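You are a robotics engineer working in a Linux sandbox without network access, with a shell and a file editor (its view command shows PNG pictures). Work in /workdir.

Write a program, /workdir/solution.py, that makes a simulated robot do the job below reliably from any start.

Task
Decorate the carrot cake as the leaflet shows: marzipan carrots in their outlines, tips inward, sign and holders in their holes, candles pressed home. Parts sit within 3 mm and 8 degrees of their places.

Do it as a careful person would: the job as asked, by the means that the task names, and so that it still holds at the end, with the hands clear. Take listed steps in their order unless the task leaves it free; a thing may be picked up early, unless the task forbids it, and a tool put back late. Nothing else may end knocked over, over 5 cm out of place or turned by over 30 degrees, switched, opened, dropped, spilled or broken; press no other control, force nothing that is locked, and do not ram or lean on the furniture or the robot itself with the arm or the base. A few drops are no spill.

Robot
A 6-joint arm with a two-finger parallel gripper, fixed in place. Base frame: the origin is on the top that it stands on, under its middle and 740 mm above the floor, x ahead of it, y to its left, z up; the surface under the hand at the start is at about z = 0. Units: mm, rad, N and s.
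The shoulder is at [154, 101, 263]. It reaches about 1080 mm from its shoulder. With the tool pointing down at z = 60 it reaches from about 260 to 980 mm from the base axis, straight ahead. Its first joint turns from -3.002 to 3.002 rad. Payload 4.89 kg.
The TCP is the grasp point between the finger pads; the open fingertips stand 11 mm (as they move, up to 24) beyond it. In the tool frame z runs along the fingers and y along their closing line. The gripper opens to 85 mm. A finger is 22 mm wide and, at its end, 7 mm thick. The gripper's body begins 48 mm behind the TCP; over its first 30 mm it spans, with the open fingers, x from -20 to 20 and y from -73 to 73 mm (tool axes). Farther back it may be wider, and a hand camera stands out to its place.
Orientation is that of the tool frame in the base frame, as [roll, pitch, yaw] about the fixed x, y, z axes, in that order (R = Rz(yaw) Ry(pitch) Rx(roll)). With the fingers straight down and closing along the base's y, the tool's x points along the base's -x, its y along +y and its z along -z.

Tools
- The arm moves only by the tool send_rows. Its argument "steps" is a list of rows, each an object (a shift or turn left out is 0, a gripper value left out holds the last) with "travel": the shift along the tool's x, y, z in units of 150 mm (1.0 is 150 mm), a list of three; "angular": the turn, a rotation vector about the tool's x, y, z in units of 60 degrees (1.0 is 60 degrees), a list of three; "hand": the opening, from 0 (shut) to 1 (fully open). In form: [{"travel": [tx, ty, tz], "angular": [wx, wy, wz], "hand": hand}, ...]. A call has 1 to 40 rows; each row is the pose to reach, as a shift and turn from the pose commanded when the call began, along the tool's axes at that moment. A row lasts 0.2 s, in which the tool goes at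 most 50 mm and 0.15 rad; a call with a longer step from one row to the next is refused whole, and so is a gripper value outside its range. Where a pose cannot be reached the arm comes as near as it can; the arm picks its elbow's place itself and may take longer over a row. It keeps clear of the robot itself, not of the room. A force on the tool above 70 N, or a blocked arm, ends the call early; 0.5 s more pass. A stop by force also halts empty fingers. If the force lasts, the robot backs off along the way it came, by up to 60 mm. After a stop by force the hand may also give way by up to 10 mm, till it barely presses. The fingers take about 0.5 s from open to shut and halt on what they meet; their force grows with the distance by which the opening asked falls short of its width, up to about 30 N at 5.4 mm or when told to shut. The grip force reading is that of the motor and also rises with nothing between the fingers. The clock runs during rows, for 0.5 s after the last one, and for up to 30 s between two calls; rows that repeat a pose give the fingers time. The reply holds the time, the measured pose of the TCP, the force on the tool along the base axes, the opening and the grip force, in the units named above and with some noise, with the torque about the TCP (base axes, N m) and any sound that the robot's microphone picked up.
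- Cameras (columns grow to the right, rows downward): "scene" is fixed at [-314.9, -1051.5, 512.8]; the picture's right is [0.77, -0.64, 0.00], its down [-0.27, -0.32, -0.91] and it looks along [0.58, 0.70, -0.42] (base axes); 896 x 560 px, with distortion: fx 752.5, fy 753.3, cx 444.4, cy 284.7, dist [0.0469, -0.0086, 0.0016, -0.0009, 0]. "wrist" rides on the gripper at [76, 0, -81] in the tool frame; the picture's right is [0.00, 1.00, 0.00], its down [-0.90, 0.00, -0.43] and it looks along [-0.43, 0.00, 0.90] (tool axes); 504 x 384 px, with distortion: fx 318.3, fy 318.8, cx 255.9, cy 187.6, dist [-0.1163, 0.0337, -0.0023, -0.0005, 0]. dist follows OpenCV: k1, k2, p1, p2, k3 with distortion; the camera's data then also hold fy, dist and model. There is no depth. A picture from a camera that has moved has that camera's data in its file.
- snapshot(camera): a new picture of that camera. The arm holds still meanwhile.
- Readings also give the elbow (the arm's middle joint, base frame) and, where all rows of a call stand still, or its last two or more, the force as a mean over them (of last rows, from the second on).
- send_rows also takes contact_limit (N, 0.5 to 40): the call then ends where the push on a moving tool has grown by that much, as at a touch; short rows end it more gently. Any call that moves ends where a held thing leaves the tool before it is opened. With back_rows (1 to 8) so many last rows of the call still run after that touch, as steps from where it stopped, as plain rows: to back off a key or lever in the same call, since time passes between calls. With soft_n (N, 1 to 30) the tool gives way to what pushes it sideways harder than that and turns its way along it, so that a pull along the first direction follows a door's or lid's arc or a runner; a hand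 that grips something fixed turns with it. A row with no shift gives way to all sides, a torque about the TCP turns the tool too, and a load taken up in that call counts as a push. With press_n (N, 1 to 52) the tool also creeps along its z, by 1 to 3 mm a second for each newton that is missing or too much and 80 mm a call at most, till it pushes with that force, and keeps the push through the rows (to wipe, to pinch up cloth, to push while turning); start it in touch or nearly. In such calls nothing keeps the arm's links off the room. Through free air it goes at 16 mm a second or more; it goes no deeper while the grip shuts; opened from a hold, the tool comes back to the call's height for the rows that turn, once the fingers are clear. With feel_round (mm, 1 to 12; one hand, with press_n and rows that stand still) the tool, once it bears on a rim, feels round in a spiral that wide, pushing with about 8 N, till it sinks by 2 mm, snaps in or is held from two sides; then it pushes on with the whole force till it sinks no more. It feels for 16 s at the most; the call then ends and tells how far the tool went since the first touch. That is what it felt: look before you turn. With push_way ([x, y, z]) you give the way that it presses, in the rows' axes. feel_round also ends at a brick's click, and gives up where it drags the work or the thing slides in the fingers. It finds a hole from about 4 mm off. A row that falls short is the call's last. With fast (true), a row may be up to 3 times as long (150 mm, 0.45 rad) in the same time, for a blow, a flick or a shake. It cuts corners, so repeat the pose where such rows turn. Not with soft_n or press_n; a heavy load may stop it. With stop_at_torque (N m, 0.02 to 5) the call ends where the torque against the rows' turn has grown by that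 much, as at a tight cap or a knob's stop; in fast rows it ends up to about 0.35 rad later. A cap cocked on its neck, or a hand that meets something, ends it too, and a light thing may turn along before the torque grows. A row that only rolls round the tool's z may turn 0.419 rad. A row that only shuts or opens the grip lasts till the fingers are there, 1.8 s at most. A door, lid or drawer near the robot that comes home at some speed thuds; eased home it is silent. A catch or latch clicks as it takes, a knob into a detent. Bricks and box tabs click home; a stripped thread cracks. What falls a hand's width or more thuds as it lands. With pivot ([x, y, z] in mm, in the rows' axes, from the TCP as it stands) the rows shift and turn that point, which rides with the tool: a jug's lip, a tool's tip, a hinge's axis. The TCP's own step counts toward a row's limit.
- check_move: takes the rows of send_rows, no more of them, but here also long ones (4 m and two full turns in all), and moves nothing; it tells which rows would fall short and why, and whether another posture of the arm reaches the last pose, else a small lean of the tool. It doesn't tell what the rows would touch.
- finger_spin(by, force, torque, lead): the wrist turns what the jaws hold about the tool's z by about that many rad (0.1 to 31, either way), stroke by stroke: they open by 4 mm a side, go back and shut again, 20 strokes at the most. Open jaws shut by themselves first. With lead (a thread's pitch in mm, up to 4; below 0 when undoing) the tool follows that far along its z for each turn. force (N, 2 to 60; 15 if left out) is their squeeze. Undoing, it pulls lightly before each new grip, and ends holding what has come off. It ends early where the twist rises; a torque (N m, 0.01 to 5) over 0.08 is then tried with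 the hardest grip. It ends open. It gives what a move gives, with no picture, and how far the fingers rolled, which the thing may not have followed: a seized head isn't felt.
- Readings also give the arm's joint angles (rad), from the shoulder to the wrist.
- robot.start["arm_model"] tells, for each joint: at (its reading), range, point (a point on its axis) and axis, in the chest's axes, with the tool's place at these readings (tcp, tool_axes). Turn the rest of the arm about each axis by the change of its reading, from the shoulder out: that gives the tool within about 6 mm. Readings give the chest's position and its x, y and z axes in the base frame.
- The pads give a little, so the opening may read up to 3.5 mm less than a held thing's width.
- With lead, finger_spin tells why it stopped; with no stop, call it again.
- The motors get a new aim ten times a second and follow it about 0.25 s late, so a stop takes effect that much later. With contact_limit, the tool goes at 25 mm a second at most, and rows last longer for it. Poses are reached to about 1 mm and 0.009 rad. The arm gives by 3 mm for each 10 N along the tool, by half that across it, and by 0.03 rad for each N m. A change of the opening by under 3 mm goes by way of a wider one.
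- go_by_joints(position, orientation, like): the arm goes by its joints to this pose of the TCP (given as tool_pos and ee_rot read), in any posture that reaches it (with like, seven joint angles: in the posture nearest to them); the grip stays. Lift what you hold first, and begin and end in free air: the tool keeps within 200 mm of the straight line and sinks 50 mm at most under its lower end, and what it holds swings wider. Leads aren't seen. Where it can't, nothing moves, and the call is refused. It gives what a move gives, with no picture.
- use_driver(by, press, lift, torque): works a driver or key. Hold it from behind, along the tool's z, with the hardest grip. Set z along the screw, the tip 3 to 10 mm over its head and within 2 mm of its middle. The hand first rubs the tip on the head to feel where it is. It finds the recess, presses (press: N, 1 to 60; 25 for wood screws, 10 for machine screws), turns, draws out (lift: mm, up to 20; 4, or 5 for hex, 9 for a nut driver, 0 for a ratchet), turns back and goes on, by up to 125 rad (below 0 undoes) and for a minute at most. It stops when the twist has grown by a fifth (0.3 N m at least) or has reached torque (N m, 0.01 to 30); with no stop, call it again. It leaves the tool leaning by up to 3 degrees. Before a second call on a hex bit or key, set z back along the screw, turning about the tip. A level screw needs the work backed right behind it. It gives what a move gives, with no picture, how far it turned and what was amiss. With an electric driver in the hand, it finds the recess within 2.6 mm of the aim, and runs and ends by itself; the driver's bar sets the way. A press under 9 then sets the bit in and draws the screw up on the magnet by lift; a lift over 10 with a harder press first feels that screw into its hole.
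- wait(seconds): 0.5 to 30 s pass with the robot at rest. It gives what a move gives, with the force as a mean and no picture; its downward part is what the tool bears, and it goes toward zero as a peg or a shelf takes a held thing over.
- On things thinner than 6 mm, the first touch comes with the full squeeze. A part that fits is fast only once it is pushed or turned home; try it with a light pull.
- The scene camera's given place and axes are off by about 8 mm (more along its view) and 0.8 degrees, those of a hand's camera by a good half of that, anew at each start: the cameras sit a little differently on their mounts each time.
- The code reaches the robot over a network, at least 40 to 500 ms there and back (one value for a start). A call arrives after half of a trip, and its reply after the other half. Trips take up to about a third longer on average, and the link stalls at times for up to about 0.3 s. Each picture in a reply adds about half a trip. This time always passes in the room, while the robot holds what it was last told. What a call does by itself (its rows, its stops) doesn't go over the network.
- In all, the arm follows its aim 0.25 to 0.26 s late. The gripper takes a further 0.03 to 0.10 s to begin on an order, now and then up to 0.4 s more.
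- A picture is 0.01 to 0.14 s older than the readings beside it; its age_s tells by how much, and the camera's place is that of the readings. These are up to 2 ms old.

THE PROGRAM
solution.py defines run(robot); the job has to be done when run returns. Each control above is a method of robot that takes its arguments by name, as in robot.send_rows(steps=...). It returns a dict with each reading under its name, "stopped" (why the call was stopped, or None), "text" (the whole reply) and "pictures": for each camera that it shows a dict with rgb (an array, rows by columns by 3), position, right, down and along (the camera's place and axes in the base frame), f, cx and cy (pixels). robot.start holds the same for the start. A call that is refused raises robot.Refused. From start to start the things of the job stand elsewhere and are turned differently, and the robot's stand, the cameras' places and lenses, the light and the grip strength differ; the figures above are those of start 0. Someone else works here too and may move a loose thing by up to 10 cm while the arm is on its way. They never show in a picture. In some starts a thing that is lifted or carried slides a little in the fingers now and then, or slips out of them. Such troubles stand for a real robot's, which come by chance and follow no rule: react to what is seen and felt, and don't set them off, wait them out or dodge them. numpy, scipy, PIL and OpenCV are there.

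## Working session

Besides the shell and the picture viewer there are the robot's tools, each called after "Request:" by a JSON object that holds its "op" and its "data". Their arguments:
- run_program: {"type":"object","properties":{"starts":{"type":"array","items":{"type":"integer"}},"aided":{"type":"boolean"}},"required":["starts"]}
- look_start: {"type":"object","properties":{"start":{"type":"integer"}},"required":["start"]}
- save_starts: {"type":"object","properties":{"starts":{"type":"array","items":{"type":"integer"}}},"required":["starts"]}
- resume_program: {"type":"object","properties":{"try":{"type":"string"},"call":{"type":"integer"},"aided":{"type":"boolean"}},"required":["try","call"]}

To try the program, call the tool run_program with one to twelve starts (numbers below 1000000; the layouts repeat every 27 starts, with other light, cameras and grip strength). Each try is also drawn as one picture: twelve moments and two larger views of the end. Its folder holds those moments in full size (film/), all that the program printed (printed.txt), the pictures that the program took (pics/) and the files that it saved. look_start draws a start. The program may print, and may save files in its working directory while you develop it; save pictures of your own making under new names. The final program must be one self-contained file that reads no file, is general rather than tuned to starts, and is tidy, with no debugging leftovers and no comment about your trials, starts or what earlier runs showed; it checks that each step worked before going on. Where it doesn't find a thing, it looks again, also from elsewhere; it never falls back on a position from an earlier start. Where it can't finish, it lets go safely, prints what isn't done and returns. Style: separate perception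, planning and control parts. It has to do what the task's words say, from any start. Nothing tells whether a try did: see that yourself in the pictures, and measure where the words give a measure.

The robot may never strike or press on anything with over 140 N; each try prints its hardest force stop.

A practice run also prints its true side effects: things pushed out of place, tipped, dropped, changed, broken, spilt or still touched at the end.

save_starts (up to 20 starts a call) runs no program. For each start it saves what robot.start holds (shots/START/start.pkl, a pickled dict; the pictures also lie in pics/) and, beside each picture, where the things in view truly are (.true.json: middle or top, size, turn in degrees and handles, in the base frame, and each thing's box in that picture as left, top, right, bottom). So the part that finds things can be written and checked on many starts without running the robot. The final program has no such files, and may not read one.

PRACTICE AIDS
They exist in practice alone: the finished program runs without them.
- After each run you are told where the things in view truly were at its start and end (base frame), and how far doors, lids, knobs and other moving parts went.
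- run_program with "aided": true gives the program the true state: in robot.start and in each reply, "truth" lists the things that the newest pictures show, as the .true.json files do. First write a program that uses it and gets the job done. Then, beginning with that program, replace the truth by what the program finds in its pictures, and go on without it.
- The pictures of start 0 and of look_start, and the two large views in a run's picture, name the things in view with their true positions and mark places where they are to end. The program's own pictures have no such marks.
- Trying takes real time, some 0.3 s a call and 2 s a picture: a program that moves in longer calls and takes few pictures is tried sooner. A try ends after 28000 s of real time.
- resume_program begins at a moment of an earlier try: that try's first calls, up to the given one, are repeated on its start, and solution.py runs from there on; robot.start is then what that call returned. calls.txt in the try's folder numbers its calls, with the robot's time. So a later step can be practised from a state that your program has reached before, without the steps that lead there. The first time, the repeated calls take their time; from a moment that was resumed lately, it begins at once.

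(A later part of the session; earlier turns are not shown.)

```bash
cd /workdir && wc -l src/* dev/* && ls runs
```

```text
      174 src/00_head.py
       56 src/10_hand.py
       44 src/15_things.py
      154 src/16_kinds.py
       94 src/17_world.py
      204 src/20_view.py
      192 src/22_find.py
      216 src/24_parts.py
       75 src/30_plan_arm.py
      144 src/32_plan_path.py
      350 src/34_plan_grasp.py
       96 src/40_arm.py
      299 src/50_scout.py
      291 src/60_hands.py
       35 dev/ba0.py
       39 dev/ba1.py
       41 dev/base0.py
       45 dev/base1.py
        5 dev/build.py
       11 dev/cal.pkl
      449 dev/carrot_fits.pkl
   142007 dev/carrots.pkl
       11 dev/crops.py
       16 dev/drop.py
        7 dev/ed.py
        3 dev/ev.sh
       29 dev/ex1.py
       23 dev/ex2.py
       38 dev/ex3.py
       25 dev/ex4.py
       29 dev/ex5.py
       24 dev/ex6.py
       59 dev/fit_shape.py
       17 dev/ih.py
        9 dev/lay.py
       24 dev/lib.py
       13 dev/mk_carrots.py
       14 dev/mont.py
       24 dev/probe.py
       16 dev/probe2.py
       86 dev/rec.py
       23 dev/rect0.py
        5 dev/shots.py
     2051 dev/solution_012.py
        0 dev/src_015
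        1 dev/stop_holder.py
        1 dev/stop_sign.py
       37 dev/survey.py
       25 dev/t.py
        9 dev/t_26.py
       12 dev/t_board.py
       13 dev/t_cal.py
       20 dev/t_dbg.py
       18 dev/t_dbg2.py
       12 dev/t_det.py
       21 dev/t_ex2.py
       26 dev/t_exam.py
       20 dev/t_hold.py
       17 dev/t_map.py
       27 dev/t_plan.py
       16 dev/t_pr2.py
        6 dev/t_prof.py
       15 dev/t_seat.py
       18 dev/t_shade.py
       27 dev/t_shade2.py
       27 dev/t_shape.py
       15 dev/t_surv.py
       21 dev/t_why.py
       23 dev/truth.py
      142 dev/worlds.pkl
   148136 totalwc: dev/src_015: Is a directory
```

```bash
cd /workdir && cat src/00_head* src/10_hand* src/15_things* src/16_kinds* src/17_world*
```

```text
"""Decorates the carrot cake in the leaflet's order: carrots, holders, sign, candles.

The file has five parts: geometry, the shapes of things, perception, planning and control, and ends
with the job itself. Lengths are in mm, angles in rad, and a pose is a 4 x 4 matrix.
"""
import re
from contextlib import suppress
from dataclasses import dataclass, field, replace
from functools import cached_property, lru_cache
from itertools import chain, islice, product
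from typing import Callable

import cv2
import numpy as np
from scipy import ndimage
from scipy.spatial import ConvexHull, KDTree
from scipy.spatial.transform import Rotation

# ======================================================================================
# Geometry
# ======================================================================================

X, Y, Z = np.eye(3)
DEG = np.pi / 180


def unit(v):
    v = np.asarray(v, float)
    return v / np.maximum(np.linalg.norm(v, axis=-1, keepdims=True), 1e-9)


def dot(a, b):
    return np.sum(a * b, axis=-1)


def pose_of(rotation, position):
    """Pose(s) from rotation matrices and positions, which broadcast."""
    rotation, position = np.asarray(rotation, float), np.asarray(position, float)
    pose = np.zeros(np.broadcast_shapes(rotation.shape[:-2], position.shape[:-1]) + (4, 4))
    pose[..., :3, :3], pose[..., :3, 3], pose[..., 3, 3] = rotation, position, 1
    return pose


def shift(vector):
    return pose_of(np.eye(3), vector)


def turn(axis, angle=1.0):
    """Turn(s) about an axis through the origin; without an angle, the axis is a rotation vector."""
    vector = np.asarray(angle, float)[..., None] * np.asarray(axis, float)
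    matrix = Rotation.from_rotvec(vector.reshape(-1, 3)).as_matrix()
    return pose_of(matrix.reshape(vector.shape + (3,)), np.zeros(3))


def inverse(pose):
    rotation = np.swapaxes(pose[..., :3, :3], -1, -2)
    return pose_of(rotation, -(rotation @ pose[..., :3, 3:])[..., 0])


def carry(pose, points):
    """Points of a frame, given in the frame in which its pose is given."""
    points = np.asarray(points, float)
    if points.ndim == 1:
        return pose[..., :3, :3] @ points + pose[..., :3, 3]
    return points @ np.swapaxes(pose[..., :3, :3], -1, -2) + pose[..., None, :3, 3]


def nudged(pose, step):
    """The pose, shifted by step[:3] and turned by step[3:], both in its own axes."""
    return pose @ shift(step[:3]) @ turn(step[3:6])


def rotation_vector(pose):
    return Rotation.from_matrix(pose[..., :3, :3]).as_rotvec()


def angle_between(a, b):
    return np.arccos(np.clip(dot(unit(a), unit(b)), -1, 1))


def gap(a, b):
    return float(np.linalg.norm(np.asarray(a) - b))


def alike(a, b, distance, angle):
    """Whether poses are less than a distance and an angle apart."""
    trace = np.sum(a[..., :3, :3] * b[..., :3, :3], axis=(-1, -2))
    return (np.linalg.norm((a - b)[..., :3, 3], axis=-1) < distance) & (trace > 1 + 2 * np.cos(angle))


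def straight(start, goal, stride):
    """Poses from after the start to the goal, at most `stride` mm and 0.1 rad apart."""
    move = inverse(start) @ goal
    count = int(max(np.linalg.norm(move[:3, 3]) / stride, np.linalg.norm(rotation_vector(move)) / 0.1)) + 1
    shares = np.arange(1, count + 1)[:, None] / count
    return start @ shift(shares * move[:3, 3]) @ turn(shares * rotation_vector(move))


def frame_along(z_axis, position):
    """A pose with the given z axis and a level y axis."""
    z_axis = unit(z_axis)
    y_axis = unit(np.cross(Z, z_axis)) if abs(z_axis[2]) < 0.9999 else Y
    return pose_of(np.stack([np.cross(y_axis, z_axis), y_axis, z_axis], axis=1), position)


def grid(*axes):
    return np.array(list(product(*axes)), float)


def corners(low, high):
    return grid(*zip(low, high))


def circle(radius, height=0.0, count=24):
    angle = np.arange(count) * 2 * np.pi / count
    return np.stack([radius * np.cos(angle), radius * np.sin(angle), np.full(count, height)], axis=1)


def lathe(*stations):
    """Points on circles round z, one for each (radius, height)."""
    return np.concatenate([circle(radius, height) for radius, height in stations])


def beads(start, end, radius, count):
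    """A row of spheres (x, y, z, radius)."""
    return np.c_[np.linspace(start, end, count), np.full(count, float(radius))]


@dataclass
class Solid:
    """A box (three half sizes), or a cylinder round z (two); a tube has its wall's middle at `ring`."""

    pose: np.ndarray
    half: np.ndarray
    ring: float = 0.0

    @classmethod
    def box(cls, frame, low, high):
        return cls(frame @ shift(np.add(low, high) / 2), np.subtract(high, low) / 2)

    @classmethod
    def cylinder(cls, frame, radius, low, high, ring=0.0):
        return cls(frame @ shift([0, 0, (low + high) / 2]), np.array([radius, (high - low) / 2]), ring)

    def moved(self, frame):
        return Solid(frame @ self.pose, self.half, self.ring)

    def points(self):
        """A few points all over the surface."""
        if len(self.half) == 3:
            return carry(self.pose, grid(*[(-1, 0, 1)] * 3) * self.half)
        return carry(self.pose, np.concatenate([circle(self.half[0], end * self.half[1], 8) for end in (-1, 0, 1)]))

    def distance(self, points):
        """Signed distance of points from the surface."""
        local = self.pose[:3, :3].T @ points.reshape(-1, 3).T - (self.pose[:3, 3] @ self.pose[:3, :3])[:, None]
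        if len(self.half) == 2:
            local = np.stack([np.sqrt(local[0] ** 2 + local[1] ** 2) - self.ring, local[2]])
        over = np.abs(local) - self.half[:, None]
        outside = np.sqrt(np.sum(np.maximum(over, 0) ** 2, axis=0))
        return (outside + np.minimum(over.max(axis=0), 0)).reshape(points.shape[:-1])


def clearance(solids, clouds, most, radii=0.0):
    """How far each cloud of points (or of spheres) keeps from all solids, cut off at `most`."""
    flat = clouds.reshape(-1, *clouds.shape[-2:])
    middles = (flat[:, 0] + flat[:, -1] + flat[:, flat.shape[1] // 2]) / 3
    reach = np.max(np.linalg.norm(flat - middles[:, None], axis=-1) + radii, axis=-1)
    least = np.full(len(flat), float(most))
    for solid in solids:
        near = solid.distance(middles) - reach < least
        if near.any():
            least[near] = np.minimum(least[near], (solid.distance(flat[near]) - radii).min(axis=-1))
    return least.reshape(clouds.shape[:-2])

# ======================================================================================
# Shapes: the robot
# ======================================================================================

FULL_OPENING = 85.0
PAD_HALF_WIDTH = 11.0
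PAD_LENGTH = 37.5
CAMERA_MOUNT = shift([76.9, 0, -82.9]) @ turn(Y, -25.5 * DEG) @ turn(Z, 90 * DEG)
TOOL_DOWN = turn(Y, np.pi)
ROBOT_STAND = [Solid.box(np.eye(4), [-120, -220, 60], [160, 120, 100]),
               Solid.cylinder(np.eye(4), 125, 0, 60),
               Solid.cylinder(shift([60, 0, 0]), 76, 100, 330),
               Solid.cylinder(shift([-75, -180, 0]), 30, 100, 1200)]


def fingertip(opening):
    """How far the fingertips stand beyond the TCP."""
    return 23.9 - 57 + np.sqrt(57 ** 2 - (opening / 2 - 6.5) ** 2)


def both_fingers(points):
    return np.concatenate([points, points * np.r_[1, -1, np.ones(points.shape[1] - 2)]])


def finger_boxes(opening):
    """Pad, finger and knuckle on the tool's +y side, as (low, high) corners."""
    inner, tip = opening / 2, fingertip(opening)
    return [([-PAD_HALF_WIDTH, inner, tip - PAD_LENGTH], [PAD_HALF_WIDTH, inner + 7, tip]),
            ([-PAD_HALF_WIDTH, inner + 7, tip - PAD_LENGTH], [PAD_HALF_WIDTH, inner + 13.5, tip - 6]),
            ([-15, inner, tip - 58], [15, inner + 31, tip - PAD_LENGTH])]


@lru_cache(maxsize=None)
def finger_points(opening):
    """Points on the surface of both fingers; the tips' eight corners come first."""
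    inner, tip = opening / 2, fingertip(opening)
    across, edges = np.linspace(-PAD_HALF_WIDTH, PAD_HALF_WIDTH, 7), [-PAD_HALF_WIDTH, PAD_HALF_WIDTH]
    levels = tip - np.array([6, 11, 17, 23, 30, 37])
    rest = np.concatenate([grid(across[1:-1], [inner, inner + 7], [tip]),
                           grid(across[::2], [inner + 13.5], levels),
                           grid(edges, [inner, inner + 7], levels)])
    return np.concatenate([both_fingers(grid(edges, [inner, inner + 7], [tip])), both_fingers(rest)])


@lru_cache(maxsize=None)
def hand_spheres(opening):
    """Spheres that cover the hand behind its fingers, camera included."""
    inner, tip = opening / 2, fingertip(opening)
    knuckle, elbow = [inner + 24, tip - 48], [55 + 0.08 * opening, -67 - 0.22 * opening]
    side = [beads([x, inner + 8, tip - 45], [x, *knuckle], 9, 3) for x in (-8, 8)]
    side += [beads([x, *knuckle], [x, *elbow], 10, 5) for x in (-8, 8)]
    side += [beads([0, 12, -66], [0, 24, -84], 23, 2), beads([0, inner + 8, tip - 58], [0, 14, -75], 17, 2),
             beads([-42, 8, -91], [-42, 8, -108], 17, 2), beads([79, 7, -98], [58, 0, -113], 20, 2)]
    return np.concatenate([both_fingers(np.concatenate(side)), beads([0, 0, -118], [0, 0, -178], 42, 3)])



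# ======================================================================================
# Shapes: the board and the cake
# ======================================================================================

# The board's frame lies on the table under its middle, x toward the leaflet and y toward the paper.
BOARD_HALF = np.array([150.0, 235.0])
BOARD_TOP = 10.0
PAPER = np.array([[-131.0, 135.0], [49.0, 225.0]])
RACK_HOLES_X = (-105, -50, 5, 60)
CANDLE_RACK_Y = -210
SIGN_STAND = np.array([97.0, 180.0])
WORK_AREA = np.array([[-350.0, -450.0], [175.0, 430.0]])
CLUTTER_HEIGHT = 105.0


def furniture(board):
    """The board, its racks, the leaflet and the room behind it."""
    leaflet = board @ shift([163, 0, 0]) @ turn(Y, 27 * DEG)
    return [Solid.box(board, [*-BOARD_HALF, -20], [*BOARD_HALF, BOARD_TOP]),
            Solid.box(board, [-121, -165, 0], [76, -135, 31]),
            Solid.box(board, [-121, -225, 0], [76, -195, 22]),
            Solid.box(board, [82, 145, 0], [112, 215, 26]),
            Solid.box(leaflet, [0, -212, 0], [30, 212, 300]),
            Solid.box(board, [355, -1500, 0], [600, 1500, 1500]),
            Solid.box(board, [135, -1500, 620], [600, 1500, 1500])]


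# The cake's frame lies on its axis, level with the middle of its rings, x toward the sign's holes.
RING_LEVEL = 68.8
RING_RADIUS = 6.5
ICING_LEVEL = -2.0
OUTLINE_LEVEL = -0.3
HOLDER_HOLES = np.array([[38.18, 38.18, 0], [38.18, -38.18, 0], [-38.18, -38.18, 0], [-38.18, 38.18, 0]])
SIGN_HOLES = np.array([[64.0, 18, 0], [64.0, -18, 0]])
RINGS = np.concatenate([HOLDER_HOLES, SIGN_HOLES])
OUTLINE_HEADINGS = (90 * DEG, 180 * DEG, 270 * DEG)
OUTLINE = np.array([[18, 0], [20, 5], [52, 11.2], [70, 10.5], [70, -10.5], [52, -11.2], [20, -5]])
CAKE_SOLIDS = [Solid.cylinder(np.eye(4), 105, -RING_LEVEL, -54),
               Solid.cylinder(np.eye(4), 82, -RING_LEVEL, ICING_LEVEL),
               Solid.cylinder(np.eye(4), 4.5, ICING_LEVEL, 4.5, ring=77.5),
               *(Solid.cylinder(shift(ring), RING_RADIUS, ICING_LEVEL, 1) for ring in RINGS)]
TABLE = Solid.box(np.eye(4), [-2000, -2000, -100], [2000, 2000, 0])


# ======================================================================================
# Shapes: the decorations, each in a frame whose z is up when it sits on the cake
# ======================================================================================


@dataclass(eq=False)
class Grip:
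    """A way to pinch a thing: along a frame's y axis, touching it on a stretch of that frame's z axis."""

    frame: np.ndarray
    length: float
    width: float
    spins: dict             # the turns about that stretch (degrees) that will do, with their costs
    thickness: float = 0.0  # how wide a flat face the pads meet
    firmness: float = 1.0


@dataclass(eq=False)
class Kind:
    """A sort of decoration."""

    name: str
    colour: str             # the colour by which it is spotted
    pieces: list            # its convex pieces, as (colour, points on the surface)
    solids: list            # what the hand keeps clear of
    middles: list           # where its origin may be, seen from the middle of its patch of colour
    rests: list             # turns in which it can lie on a level surface
    leans: list             # turns in which it may lie against something
    grips: list             # ways to pinch it, best first
    seats: list             # its places in the cake's frame
    leeway: tuple           # how far (mm, degrees) it may seem to be off its seat
    depth: float            # how far it goes into its seat
    drops: dict             # heights above its seat at which it may be let go, with their costs
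    awkward: Callable       # how badly it will lie when let go, by the upward direction in its frame
    round: bool = False     # whether it is alike all round its z axis
    homes: tuple = ()       # the places in the board's frame at which it stands at first
    flips: tuple = ()       # turns that leave its outline as it is
    sticks: tuple = ()      # the ends of its thin parts, which tell those turns apart

    @cached_property
    def points(self):
        return np.concatenate([points for _, points in self.pieces])

    @cached_property
    def skin(self):
        return np.concatenate([solid.points() for solid in self.solids])

    @cached_property
    def shell(self):
        """Points all over its surface, about 3 mm apart."""
        corners_of = np.concatenate([points[ConvexHull(points).simplices] for _, points in self.pieces])
        points = np.linspace(corners_of, np.roll(corners_of, 1, axis=1), 30).reshape(-1, 3)
        return points[np.unique(np.round(points / 3), axis=0, return_index=True)[1]]

    @cached_property
    def halves(self):
        """The shell on either side of the origin, along the thing's length."""
        ahead = self.shell[:, np.ptp(self.shell, axis=0).argmax()] > -1
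        return [self.shell[ahead], self.shell[~ahead]]

    def height(self, up):
        """How high its origin is above a surface on which it lies with a direction of its frame upward."""
        return -(up @ self.points.T).min(axis=-1)


def carrot_section(x, radius):
    """A slice of the carrot, which is flattened underneath."""
    y, z, _ = circle(radius).T
    return np.c_[np.full(len(y), x), y, np.maximum(0.93 * z + 0.8 * radius, 0) - 6.5]


def carrot_leaf(side):
    root, end = np.array([8.5, 1.2 * side, -0.3]), np.array([15.5, 4.35 * side, 0.4])
    return carry(frame_along(end - root, root), lathe((1.6, 0), (1.6, gap(root, end))))


def carrot_awkwardness(up):
    """A carrot falls flat unless it is rolled too far; from a steep pitch it falls any way."""
    roll, pitch = np.arctan2(np.abs(up[..., 1]), up[..., 2]) / DEG, np.abs(angle_between(up, X) / DEG - 90)
    return np.where(roll < 34, roll / 25, 3 + roll / 30) + (pitch / 40) ** 2 + 2 * (pitch > 52)


def holder_awkwardness(up):
    """A holder falls on its side unless its cup is far down."""
    tilt = angle_between(up, Z) / DEG
    return np.abs(tilt - 90) / 30 + 4 * (tilt > 108)


ANY_SPIN = dict.fromkeys(range(0, 360, 15), 0.0)
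FLAT_SPIN = {0: 0.0, 180: 0.0}

CARROT_MIDDLE = -5.0
CARROT_LEVEL = -0.5
CARROT = Kind(
    "carrot", "orange",
    pieces=[("orange", np.concatenate([carrot_section(*station) for station in
                                       ((-26.7, 1.5), (-24.6, 2.8), (4.2, 8.15), (8.2, 5.8), (9.3, 3))])),
            *(("green", carrot_leaf(side)) for side in (-1, 0, 1))],
    solids=[Solid.box(np.eye(4), [-10, -8, -6.5], [17, 8, 6.5]), Solid.box(np.eye(4), [-27, -5, -6.5], [-10, 5, 2])],
    middles=[[0, 0, 0], [4, 0, 0]],
    rests=[np.eye(4), turn(X, np.pi) @ turn(Y, 16 * DEG)],
    leans=[turn(X, angle * DEG) for angle in (-135, -110, -60, 60, 110, 135)],
    grips=[Grip(shift([2, 0, 0]) @ turn(Y, 90 * DEG), 10, 16,
                {spin + half: abs(spin) / 30 for spin in (-45, -30, -15, 0, 15, 30, 45) for half in (0, 180)}),
           Grip(shift([2, 0, 0]) @ turn(Y, 90 * DEG), 10, 14,
                {spin + half: abs(spin) / 20 for spin in (-24, -12, 0, 12, 24) for half in (90, 270)})],
    seats=[turn(Z, heading) @ shift([44 - CARROT_MIDDLE, 0, CARROT_LEVEL + 6.5]) for heading in OUTLINE_HEADINGS],
    leeway=(2.0, 6), depth=0, drops={0: 0.0, 1.5: 1.0}, awkward=carrot_awkwardness)

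HOLDER_TIP = -26.0
HOLDER = Kind(
    "holder", "white",
    pieces=[("white", lathe((8, 7), (8, -3.4), (6.6, -6))), ("white", lathe((2, -6), (2, -21.4), (0.7, HOLDER_TIP)))],
    solids=[Solid.cylinder(np.eye(4), 8, -6, 7), Solid.cylinder(np.eye(4), 2, HOLDER_TIP, -6)],
    middles=[[0, 0, 0]],
    rests=[turn(Y, 90 * DEG), turn(Y, np.pi), np.eye(4)],
    leans=[turn(Y, angle * DEG) for angle in (40, 65, 115, 140)],
    grips=[Grip(shift([0, 0, 1.5]), 11, 16, ANY_SPIN), Grip(shift([0, 0, -17]), 9, 4, ANY_SPIN),
           Grip(shift([0, 0, -9.5]) @ turn(Y, 90 * DEG) @ turn(Z, 90 * DEG), 3, 33, FLAT_SPIN, firmness=0.3)],
    seats=[shift(hole + 7.2 * Z) for hole in HOLDER_HOLES],
    leeway=(2.5, 12), depth=20, drops={0: 0.0, 3: 0.2, 6: 0.6}, awkward=holder_awkwardness, round=True)

SIGN_FOOT = -58.0
SIGN = Kind(
    "sign", "pink",
    pieces=[("pink", corners([-2, -35, -18], [2, 35, 18]))],
    solids=[Solid.box(np.eye(4), [-2, -35, -18], [2, 35, 18]),
            Solid.box(np.eye(4), [-1.5, -20, SIGN_FOOT], [1.5, 20, -18])],
    middles=grid([0], [-26, -13, 0, 13, 26], [-10, 0, 10]),
    rests=[turn(Y, 90 * DEG), turn(Y, -90 * DEG)],
    leans=[turn(Y, 50 * DEG), turn(X, 35 * DEG) @ turn(Y, 90 * DEG)],
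    grips=[Grip(shift([0, 0, 5]) @ turn(Z, 90 * DEG), 22, 4, FLAT_SPIN), Grip(np.eye(4), 12, 70, FLAT_SPIN, 4)],
    seats=[shift(SIGN_HOLES.mean(axis=0) + 33.2 * Z)],
    leeway=(3.5, 8), depth=26, drops={0: 0.0, 5: 0.5}, awkward=lambda up: 4 - 4 * np.abs(up[..., 0]),
    homes=(shift([*SIGN_STAND, BOARD_TOP - SIGN_FOOT]),),
    flips=tuple(turn(axis, np.pi) for axis in (X, Y, Z)), sticks=tuple(([0, y, -22], [0, y, -52]) for y in (-18, 18)))

CANDLE_FOOT = -31.0
CANDLE = Kind(
    "candle", "blue",
    pieces=[("stripes", lathe((4, CANDLE_FOOT), (4, 27), (1.8, 31)))],
    solids=[Solid.cylinder(np.eye(4), 4, CANDLE_FOOT, 31), Solid.cylinder(np.eye(4), 0.6, 31, 37)],
    middles=grid([0], [0], np.arange(-28, 29, 7)),
    rests=[turn(Y, 90 * DEG), np.eye(4)],
    leans=[turn(Y, 75 * DEG), turn(Y, 105 * DEG)],
    grips=[Grip(shift([0, 0, height]), length, 8, ANY_SPIN) for height, length in ((14, 22), (0, 10), (-20, 10))],
    seats=[seat @ shift([0, 0, -2 - CANDLE_FOOT]) for seat in HOLDER.seats],
    leeway=(4.5, 9), depth=9, drops={0: 0.0}, awkward=lambda up: 5 * np.abs(up[..., 2]), round=True,
    homes=tuple(shift([x, CANDLE_RACK_Y, BOARD_TOP - CANDLE_FOOT]) for x in RACK_HOLES_X),
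    flips=(turn(Y, np.pi),), sticks=(([0, 0, 32.5], [0, 0, 36]),))

LEAFLET_ORDER = (CARROT, HOLDER, SIGN, CANDLE)


@dataclass(eq=False)
class Part:
    """A thing to put on the cake. Its seat is the place on the cake in which it was seen to sit."""

    kind: Kind
    pose: np.ndarray
    seat: int = None
    sure: bool = True
    failures: int = 0
    tried: tuple = ()       # the tool's poses in which it has been pinched or shoved

    @property
    def position(self):
        return self.pose[:3, 3]


@dataclass
class World:
    """What is known of the things on the table; the pose of the held one is in the tool's frame."""

    board: np.ndarray = None
    cake: np.ndarray = None
    parts: list = field(default_factory=list)
    held: Part = None

    def loose(self, kind):
        return [part for part in self.parts if part.kind is kind and part.seat is None]

    def seated(self, kind=None):
        return [part for part in self.parts if kind in (None, part.kind) and part.seat is not None]

    def lacking(self):
        """The kinds of the things that the cake still lacks, one by one in the leaflet's order."""
        return [kind for kind in LEAFLET_ORDER for _ in self.free_seats(kind)]

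    def move_cake(self, pose):
        for part in self.seated():
            part.pose = pose @ inverse(self.cake) @ part.pose
        self.cake = pose

    def free_seats(self, kind):
        return sorted(set(range(len(kind.seats))) - {part.seat for part in self.seated(kind)})

    def sockets(self, kind):
        """The poses in which a loose thing may stand in a hole."""
        seats = [self.cake @ kind.seats[seat] for seat in self.free_seats(kind) if kind.depth]
        return seats + [self.board @ home for home in kind.homes]

    def on_cake(self, part):
        return gap(part.position, self.cake[:3, 3]) < 85

    def put_in(self, part, seat):
        part.pose, part.seat, part.sure = self.cake @ part.kind.seats[seat], seat, True

    def fits_seat(self, kind, pose, seat, proud=2.5):
        """Whether a thing in a pose is in a place on the cake, standing out by `proud` mm at most."""
        off = inverse(self.cake @ kind.seats[seat]) @ pose
        turned = angle_between(off[:3, 2], Z) if kind.round else np.linalg.norm(rotation_vector(off))
        return np.hypot(*off[:2, 3]) < kind.leeway[0] and -4 < off[2, 3] < proud and turned < kind.leeway[1] * DEG

    def seat_under(self, part):
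        """The free hole in which a loose thing stands, if it does."""
        return next((seat for seat in self.free_seats(part.kind)
                     if part.kind.depth and self.fits_seat(part.kind, part.pose, seat, part.kind.depth - 3)), None)

    def fixtures(self):
        board = [] if self.board is None else furniture(self.board)
        cake = [] if self.cake is None else [solid.moved(self.cake) for solid in CAKE_SOLIDS]
        return [TABLE, *board, *cake]

    def solids(self, *without):
        parts = [part for part in self.parts if part not in without]
        return self.fixtures() + [solid.moved(part.pose) for part in parts for solid in part.kind.solids]

    def near(self, kind, point, reach):
        """The known parts of a kind within reach of a point, nearest first."""
        parts = [part for part in self.parts if part.kind is kind and gap(part.position, point) < reach]
        return sorted(parts, key=lambda part: gap(part.position, point))

    def in_sight(self, eyes, points, without=(), skip=2.0, margin=-0.3):
        """Whether the lines from points toward eyes are free, but for their first `skip` mm."""
        steps = skip + np.linspace(0, 11.5, 18)[:, None] ** 2
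        lines = points[..., None, :] + unit(eyes - points)[..., None, :] * steps
        unsure = [part for part in self.parts if not part.sure]
        return clearance(self.solids(*without, *unsure)[1:] + ROBOT_STAND, lines, margin + 1) > margin

    def ground(self, points):
        """The height of the table, board, racks or cake under or over points."""
        levels = np.arange(0, 90.0)
        columns = points[..., None, :] * [1, 1, 0] + levels[:, None] * Z
        inside = [solid.distance(columns) < 0.5 for solid in self.fixtures()]
        return np.max(levels * np.any(inside, axis=0), axis=-1)
```

```bash
cd /workdir && cat src/20_view* src/22_find*
```

```text
# ======================================================================================
# Perception
# ======================================================================================


def ramp(values, low, high):
    """0 at `low`, 1 at `high`, and level beyond them."""
    return np.clip((values - low) / (high - low), 0, 1)


def band(values, middle, width):
    """1 within `width` of the middle, and 0 beyond twice that."""
    return ramp(np.abs(values - middle), 2 * width, width)


# Colours go by brightness and by tones: the logarithms of red and of blue over green, 0 for white.
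TABLE_TONES = np.array([-0.10, -0.025])
COLOURS = {
    "wood": lambda light, red, blue: band(red, 0.29, 0.11) * band(blue, -0.38, 0.14),
    "table": lambda light, red, blue: ramp(red, -0.02, -0.06) * band(blue, -0.03, 0.08) * ramp(light, 40, 70),
    "cream": lambda light, red, blue: band(red, 0.03, 0.06) * band(blue, -0.06, 0.08) * ramp(light, 90, 130),
    "ring": lambda light, red, blue: ramp(red - blue, 0.33, 0.83) * ramp(red, 0.06, 0.18),
    "outline": lambda light, red, blue: ramp(-red - blue, 0.12, 0.85) * ramp(red, 0.04, -0.02),
    "orange": lambda light, red, blue: ramp(red, 0.38, 0.58) * ramp(blue, -0.3, -0.55),
    "green": lambda light, red, blue: ramp(red, -0.05, -0.3) * ramp(blue, -0.15, -0.35),
    "pink": lambda light, red, blue: ramp(red, 0.15, 0.45) * ramp(blue, 0.0, 0.2),
    "blue": lambda light, red, blue: ramp(blue - red, 0.3, 0.55),
    "stripes": lambda light, red, blue: np.maximum(ramp(blue - red, 0.15, 0.3), COLOURS["white"](light, red, blue)),
    "white": lambda light, red, blue: (ramp(red, -0.075, -0.03) * ramp(red, 0.16, 0.07) * ramp(light, 25, 50)
                                       * ramp(blue + 0.8 * np.maximum(red - 0.02, 0), -0.055, -0.02)
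                                       * ramp(blue, 0.1, 0.05)),
}


class View:
    """A picture with its camera's lens and pose."""

    def __init__(self, picture, tool=None, opening=None, mount=None):
        self.rgb = picture["rgb"].astype(np.float32)
        self.focal = np.array([picture["f"], picture.get("fy", picture["f"])])
        self.centre = np.array([picture["cx"], picture["cy"]])
        self.lens = np.array(picture.get("dist", np.zeros(5)), float)
        self.size = np.array(self.rgb.shape[1::-1])
        self.tool, self.opening = tool, opening
        self.cast, self.colours = np.array([0.02, -0.05]), {}
        if tool is None:
            axes = np.stack([picture[name] for name in ("right", "down", "along")], axis=1)
            self.camera = pose_of(Rotation.from_matrix(axes).as_matrix(), picture["position"])
        else:
            self.camera = tool @ mount

    @property
    def eye(self):
        return self.camera[:3, 3]

    def project(self, points, camera=None):
        """Pixels of points; those far outside the field of view land far outside the picture."""
        camera = self.camera if camera is None else camera
        local = (points - camera[:3, 3]) @ camera[:3, :3]
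        x, y = np.moveaxis(local[..., :2] / np.maximum(local[..., 2:], 1e-3), -1, 0)
        k1, k2, p1, p2, k3 = self.lens
        square = np.minimum(x * x + y * y, 1.6)
        gain = 1 + square * (k1 + square * (k2 + square * k3)) + 2 * np.clip(p1 * y + p2 * x, -0.1, 0.1)
        return self.centre + self.focal * np.stack([x * gain + p2 * square, y * gain + p1 * square], axis=-1)

    def rays(self, pixels):
        (fx, fy), (cx, cy) = self.focal, self.centre
        matrix = np.array([[fx, 0, cx], [0, fy, cy], [0, 0, 1]])
        flat = cv2.undistortPoints(np.array(pixels, float).reshape(-1, 1, 2), matrix, self.lens)[:, 0]
        return unit(np.c_[flat, np.ones(len(flat))] @ self.camera[:3, :3].T)

    def on_level(self, pixels, height):
        rays = self.rays(pixels)
        return self.eye + rays * (height - self.eye[2]) / np.minimum(rays[:, 2:], -1e-3)

    def scale(self, point):
        """Pixels for each mm at a point."""
        return self.focal[0] / max((point - self.eye) @ self.camera[:3, 2], 1.0)

    @staticmethod
    def read(image, pixels):
        """Values between the pixels of an image, 0 outside it."""
        where = np.clip(pixels, -9, 9999).astype(np.float32).reshape(-1, pixels.shape[-2], 2)
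        values = cv2.remap(image, where, None, cv2.INTER_LINEAR)
        return values.reshape(pixels.shape[:-1] + image.shape[2:])

    @cached_property
    def tones(self):
        """Brightness, and the logarithms of red and of blue over green."""
        red, green, blue = np.moveaxis(cv2.GaussianBlur(self.rgb, (0, 0), 0.6) + 4, -1, 0)
        return green, np.log(red / green), np.log(blue / green)

    def colour(self, name):
        """How well each pixel fits a colour, from 0 to 1."""
        key = (name, *self.cast)
        if key not in self.colours:
            light, red, blue = self.tones
            fit = COLOURS[name](light, red - self.cast[0], blue - self.cast[1])
            if name == "white":
                fit = np.where(self.rgb.max(axis=-1) > 251, self._highlights(), fit)
            self.colours[key] = fit.astype(np.float32)
        return self.colours[key]

    def _highlights(self):
        """Overexposed patches that are too small to be the paper or the icing."""
        glaring = (self.rgb.max(axis=-1) > 251).astype(np.uint8)
        size = int(22 * self.focal[0] / max(self.eye[2] - 20, 100))
        wide = cv2.morphologyEx(glaring, cv2.MORPH_OPEN, cv2.getStructuringElement(cv2.MORPH_ELLIPSE, (size, size)))
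        _, patches = cv2.connectedComponents(glaring)
        return ~np.isin(patches, patches[wide > 0]) & (self.rgb.min(axis=-1) > 225)

    def uncovered(self, shapes, margin):
        """1 where none of some convex shapes, each given by points, comes within `margin` pixels."""
        mask = np.ones(self.rgb.shape[:2], np.uint8)
        for points in shapes:
            if np.all((points - self.eye) @ self.camera[:3, 2] > 5):
                cv2.fillConvexPoly(mask, cv2.convexHull(np.round(self.project(points)).astype(np.int32)), 0)
        return cv2.erode(mask, np.ones((2 * margin + 1,) * 2, np.uint8)).astype(np.float32)

    @cached_property
    def clear(self):
        """1 where the hand does not hide the view, else 0."""
        if self.tool is None:
            return self.uncovered([], 0)
        boxes = [corners(low, high) for low, high in finger_boxes(self.opening)]
        boxes += [box * [1, -1, 1] for box in boxes] + [corners([-20, -66, -70], [20, 66, -46])]
        return self.uncovered([carry(self.tool, box) for box in boxes], 4)


@dataclass
class Marks:
    """Points of a thing that a view shows at some pixels, as measured along some directions."""

    view: View
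    points: np.ndarray
    pixels: np.ndarray
    directions: np.ndarray
    weight: float = 1.0

    def misfit(self, pose):
        return dot(self.view.project(carry(pose, self.points)) - self.pixels, self.directions)

    def slopes(self, pose, frame):
        """How the misfit grows as the thing shifts and turns along a frame's axes."""
        points = carry(pose, self.points)
        moved = self.view.project(points + 0.01 * frame[:3, :3].T[:, None]) - self.view.project(points)
        along = dot(moved, self.directions).T / 0.01
        return np.c_[along, np.cross(carry(inverse(frame), points), along)]


@dataclass
class Belief:
    """A pose that a thing is thought to have, with spreads of shift and turn along a frame's axes."""

    pose: np.ndarray
    spread: np.ndarray
    axes: np.ndarray = field(default_factory=lambda: np.eye(4))

    def rows(self, pose):
        """Slopes and misfits, for nudges of the pose."""
        to_axes = self.axes[:3, :3].T
        off = np.r_[to_axes @ (pose - self.pose)[:3, 3], to_axes @ rotation_vector(pose @ inverse(self.pose))]
        spread = np.asarray(self.spread, float)
        return np.kron(np.eye(2), to_axes @ pose[:3, :3]) / spread[:, None], off / spread


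def robust_weights(marks, misfit, tolerance):
    return marks.weight / np.sqrt(1 + (misfit / tolerance) ** 2)


def solve(rows):
    """The step that removes most of the misfit, for pairs of slopes and misfits."""
    slopes, misfits = map(np.concatenate, zip(*rows))
    return -np.linalg.lstsq(slopes, misfits, rcond=None)[0]


def adjust(pose, all_marks, belief, tolerance):
    """The pose that best agrees with marks and belief; misfits beyond `tolerance` px count for less."""
    for _ in range(2):
        rows = [belief.rows(pose)]
        for marks in all_marks:
            misfit = marks.misfit(pose)
            weights = robust_weights(marks, misfit, tolerance)
            rows.append((marks.slopes(pose, pose) * weights[:, None], misfit * weights))
        pose = nudged(pose, solve(rows))
    return pose


def along_polygon(vertices, spacing):
    """Evenly spaced points on a closed polygon, and its direction at each."""
    points, directions = [], []
    for a, b in zip(vertices, np.roll(vertices, -1, axis=0)):
        count = max(round(gap(a, b) / spacing), 1)
        points.append(a + (b - a) * ((np.arange(count) + 0.5) / count)[:, None])
        directions.append(np.tile(unit(b - a), (count, 1)))
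    return np.concatenate(points), np.concatenate(directions)


def normals_in(view, points, directions):
    """Unit vectors in the picture at right angles to lines through points."""
    along = unit(view.project(points + 0.1 * directions) - view.project(points))
    return along[:, ::-1] * [1, -1]


class Plan:
    """Colour evidence from some views, laid out on a level plane."""

    def __init__(self, views, colours, middle, reach, cell):
        self.cell, steps = cell, np.arange(-reach, reach + cell / 2, cell)
        self.points = middle + np.stack(np.broadcast_arrays(steps[None], steps[:, None], 0), axis=-1)
        total, count = 0, 0
        for view in views:
            pixels = view.project(self.points)
            layers = np.stack([view.clear * view.colour(name) for name in colours] + [view.clear], axis=-1)
            values = view.read(layers, pixels)
            total, count = total + values[..., :-1], count + values[..., -1:]
        self.evidence = (total / np.maximum(count, 1)).astype(np.float32)

    def match(self, pattern, radius, turns):
        """The pose at which a pattern (points -> weights of the colours) fits best, and its score."""
        half = int(radius / self.cell)
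        steps = np.arange(-half, half + 1) * self.cell
        flat = np.stack(np.meshgrid(steps, steps), axis=-1)
        best = (-np.inf, None)
        for angle in np.arange(turns) * 2 * np.pi / turns:
            weights = pattern(flat @ turn(Z, angle)[:2, :2]).astype(np.float32)
            scores = cv2.matchTemplate(self.evidence, weights, cv2.TM_CCORR) / np.maximum(weights, 0).sum()
            _, score, _, (column, row) = cv2.minMaxLoc(scores)
            if score > best[0]:
                best = (score, shift(self.points[row + half, column + half]) @ turn(Z, angle))
        return best[1], best[0]


def within(points, low, high):
    return np.all((points > low) & (points < high), axis=-1)


def board_pattern(points):
    """Weights of wood, table and cream round the board's middle."""
    board, paper = within(points, -BOARD_HALF, BOARD_HALF), within(points, *PAPER)
    border = within(points, -BOARD_HALF - 50, BOARD_HALF + 50) & ~board
    leaflet = border & within(points, [BOARD_HALF[0], -200], [np.inf, 200])
    areas = np.stack([board & ~paper, paper, border & ~leaflet, leaflet], axis=-1)
    return areas @ np.array([[1, -1, 0], [-1, -1, 1], [-1, 0.3, 0], [-0.5, -0.5, 0.5]])


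def find_board(views):
    """The board's rough pose, or None."""
    plan = Plan(views, ("wood", "table", "cream"), np.array([300, 0, BOARD_TOP]), 1050, 5.0)
    pose, score = plan.match(board_pattern, 350, 120)
    return shift([0, 0, -BOARD_TOP]) @ pose if score > 0.25 else None


def border_marks(view, world, reach):
    """Where the wood ends at the board's edge and at the paper, sought up to `reach` mm to either side."""
    marks, steps = [], np.linspace(-reach - 2, reach + 2, 41)
    for (low, high), sense, step_down in (((-BOARD_HALF, BOARD_HALF), 1, BOARD_TOP), (PAPER, -1, 0)):
        points, directions = along_polygon(corners([*low, BOARD_TOP], [*high, BOARD_TOP])[[0, 4, 6, 2]], 10)
        outward = sense * np.cross(directions, Z)
        points[:, 2] -= step_down * (dot(carry(inverse(world.board), view.eye) - points, outward) > 0)
        pixels = view.project(carry(world.board, points[:, None] + outward[:, None] * steps[:, None]))
        wood = view.read(view.colour("wood"), pixels)
        fall = np.minimum(wood[:, :-8], wood[:, 2:-6]) - np.maximum(wood[:, 6:-2], wood[:, 8:])
        fall = np.maximum(fall - 0.5, 0) * (view.read(view.clear, pixels).min(axis=1, keepdims=True) > 0.5)
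        fall *= np.abs(np.arange(fall.shape[1]) - fall.argmax(axis=1)[:, None]) < 4
        found = points + outward * (fall @ steps[4:-4] / np.maximum(fall.sum(axis=1), 1e-6))[:, None]
        placed = carry(world.board, points)
        seen = (fall.sum(axis=1) > 0) & world.in_sight(view.eye, placed + Z)
        normals = normals_in(view, placed, directions @ world.board[:3, :3].T)
        marks.append(Marks(view, points[seen], view.project(carry(world.board, found))[seen], normals[seen]))
    return [some for some in marks if len(some.points)]


def fit_board(views, world):
    """The board's pose near the believed one, and the count of marks that bear it out."""
    belief, trial = Belief(world.board, [15, 15, 0.01, 1e-5, 1e-5, 0.03]), World(world.board, world.cake)
    for reach in (60, 40, 25, 12, 6, 4):
        marks = [some for view in views for some in border_marks(view, trial, reach)]
        trial.board = adjust(trial.board, marks, belief, reach / 5)
    return trial.board, sum(np.sum(np.abs(some.misfit(trial.board)) < 3) for some in marks)


def colour_cast(views, board):
    """The tones that white has in these views, as told by the table round the board."""
    points = grid(np.arange(-280, 140, 8), np.arange(-330, 300, 8), [0])
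    points = carry(board, points[~within(points[:, :2], -BOARD_HALF - 40, BOARD_HALF + 40)])
    samples = []
    for view in views:
        pixels = view.project(points)
        light, red, blue = (view.read(tone, pixels) for tone in view.tones)
        plain = (view.read(view.clear, pixels) > 0.9) & (light > 70) & (light < 245) & (red < 0.02)
        samples.append(np.c_[red, blue][plain])
    samples = np.concatenate(samples)
    return np.median(samples, axis=0) - TABLE_TONES if len(samples) > 50 else views[0].cast


def outline_points(spacing):
    """Points on the three outlines in the cake's frame, and the lines' directions there."""
    points, directions = along_polygon(np.c_[OUTLINE, np.full(len(OUTLINE), OUTLINE_LEVEL)], spacing)
    turns = turn(Z, np.array(OUTLINE_HEADINGS))
    return carry(turns, points).reshape(-1, 3), carry(turns, directions).reshape(-1, 3)


def cake_pattern(points):
    """Weights of ring, outline and cream on the cake's top; it may be decorated or bare."""
    ring = KDTree(RINGS[:, :2]).query(points)[0] < RING_RADIUS + 1
    line = KDTree(outline_points(1.0)[0][:, :2]).query(points)[0]
    icing = (np.linalg.norm(points, axis=-1) < 72) & ~ring & (line > 3)
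    areas = np.stack([ring, line < 3, icing, icing & (line > 11)], axis=-1)
    return areas @ np.array([[4, 0, 0], [0, 6, 0], [0, -0.6, 0.15], [-0.8, 0, 0]])


def spot_cake(view, near, reach):
    """The rough pose of what looks most like the cake within `reach` of a point, and its score."""
    middle = np.array([*near[:2], BOARD_TOP + RING_LEVEL])
    return Plan([view], ("ring", "outline", "cream"), middle, reach + 80, 2.5).match(cake_pattern, 75, 90)


def ring_marks(view, cake, free):
    """The middles of those rings that a view shows whole."""
    patch = grid(*[np.arange(-9, 9.1, 0.75)] * 2, [0])
    patch = patch[np.linalg.norm(patch, axis=1) < 9]
    middles = RINGS.copy()
    for _ in range(5):
        pixels = view.project(carry(cake, middles[:, None] + patch))
        weights = view.read(view.colour("ring"), pixels)
        middles += weights @ patch / np.maximum(weights.sum(axis=1, keepdims=True), 1)
    share = weights.mean(axis=1) / (RING_RADIUS / 9) ** 2
    whole = (view.read(free, pixels).min(axis=1) > 0.5) & (share > 0.65) & (share < 1.5)
    return Marks(view, np.repeat(RINGS[whole], 2, axis=0),
                 np.repeat(view.project(carry(cake, middles[whole])), 2, axis=0),
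                 np.tile(np.eye(2), (whole.sum(), 1)), weight=3.0)


def outline_marks(view, cake, free, reach):
    """The middle of the outlines' piping, sought up to `reach` mm to either side."""
    points, directions = outline_points(6.0)
    across, steps = np.cross(directions, Z), np.linspace(-reach, reach, 21)
    pixels = view.project(carry(cake, points[:, None] + across[:, None] * steps[:, None]))
    profile = view.read(view.colour("outline"), pixels)
    weights = np.maximum(profile - 0.5 * profile.max(axis=1, keepdims=True), 0)
    seen = (profile.max(axis=1) > 0.12) & (view.read(free, pixels).min(axis=1) > 0.5)
    seen &= weights[:, [0, -1]].max(axis=1) == 0
    found = points + across * (weights @ steps / np.maximum(weights.sum(axis=1), 1e-6))[:, None]
    normals = normals_in(view, carry(cake, points), directions @ cake[:3, :3].T)
    return Marks(view, points[seen], view.project(carry(cake, found))[seen], normals[seen])


def cake_marks(views, cake, covers, reach):
    """Marks on the cake's top wherever none of the convex shapes in `covers` hides it."""
    marks = []
    for view in views:
        free = view.clear * view.uncovered(covers, 1)
        marks += [ring_marks(view, cake, free), outline_marks(view, cake, free, reach)]
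    return [some for some in marks if len(some.points)]


def fit_cake(views, belief, covers=()):
    """The cake's pose near a believed one, and the marks that bear it out."""
    cake = belief.pose
    for reach, tolerance in ((7, 3), (6, 2), (5, 1), (3.5, 0.7), (3, 0.5)):
        marks = cake_marks(views, cake, covers, reach)
        cake = adjust(cake, marks, belief, tolerance)
    return cake, marks


def support(all_marks, pose):
    """The weighted count of marks that agree with a pose."""
    return sum(marks.weight * np.sum(np.abs(marks.misfit(pose)) < 1) for marks in all_marks)


def cake_alone(view, near):
    """The cake's pose by one close view of its bare top, and the marks; None if it is not there."""
    cake, marks = fit_cake([view], Belief(spot_cake(view, near, 130)[0], [10, 10, 6, 0.1, 0.1, 0.1]))
    return (cake, marks) if support(marks, cake) > 45 else None


def calibrate(views, all_marks, cake):
    """The camera's mount and the cake's pose that bring marks from several views into line."""
    mount = CAMERA_MOUNT
    nominal = Belief(CAMERA_MOUNT, [8, 8, 8, 0.015, 0.015, 0.015])
    for tolerance in (10, 10, 3, 1, 0.5, 0.5, 0.5):
        slopes, misfits = nominal.rows(mount)
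        rows = [(np.c_[np.zeros((6, 6)), slopes], misfits)]
        for marks in all_marks:
            misfit = marks.misfit(cake)
            weights = robust_weights(marks, misfit, tolerance)
            slopes = np.c_[marks.slopes(cake, cake), -marks.slopes(cake, marks.view.camera)]
            rows.append((slopes * weights[:, None], misfit * weights))
        step = solve(rows)
        cake, mount = nudged(cake, step[:6]), nudged(mount, step[6:])
        for view in views:
            view.camera = view.tool @ mount
    return mount, cake
```

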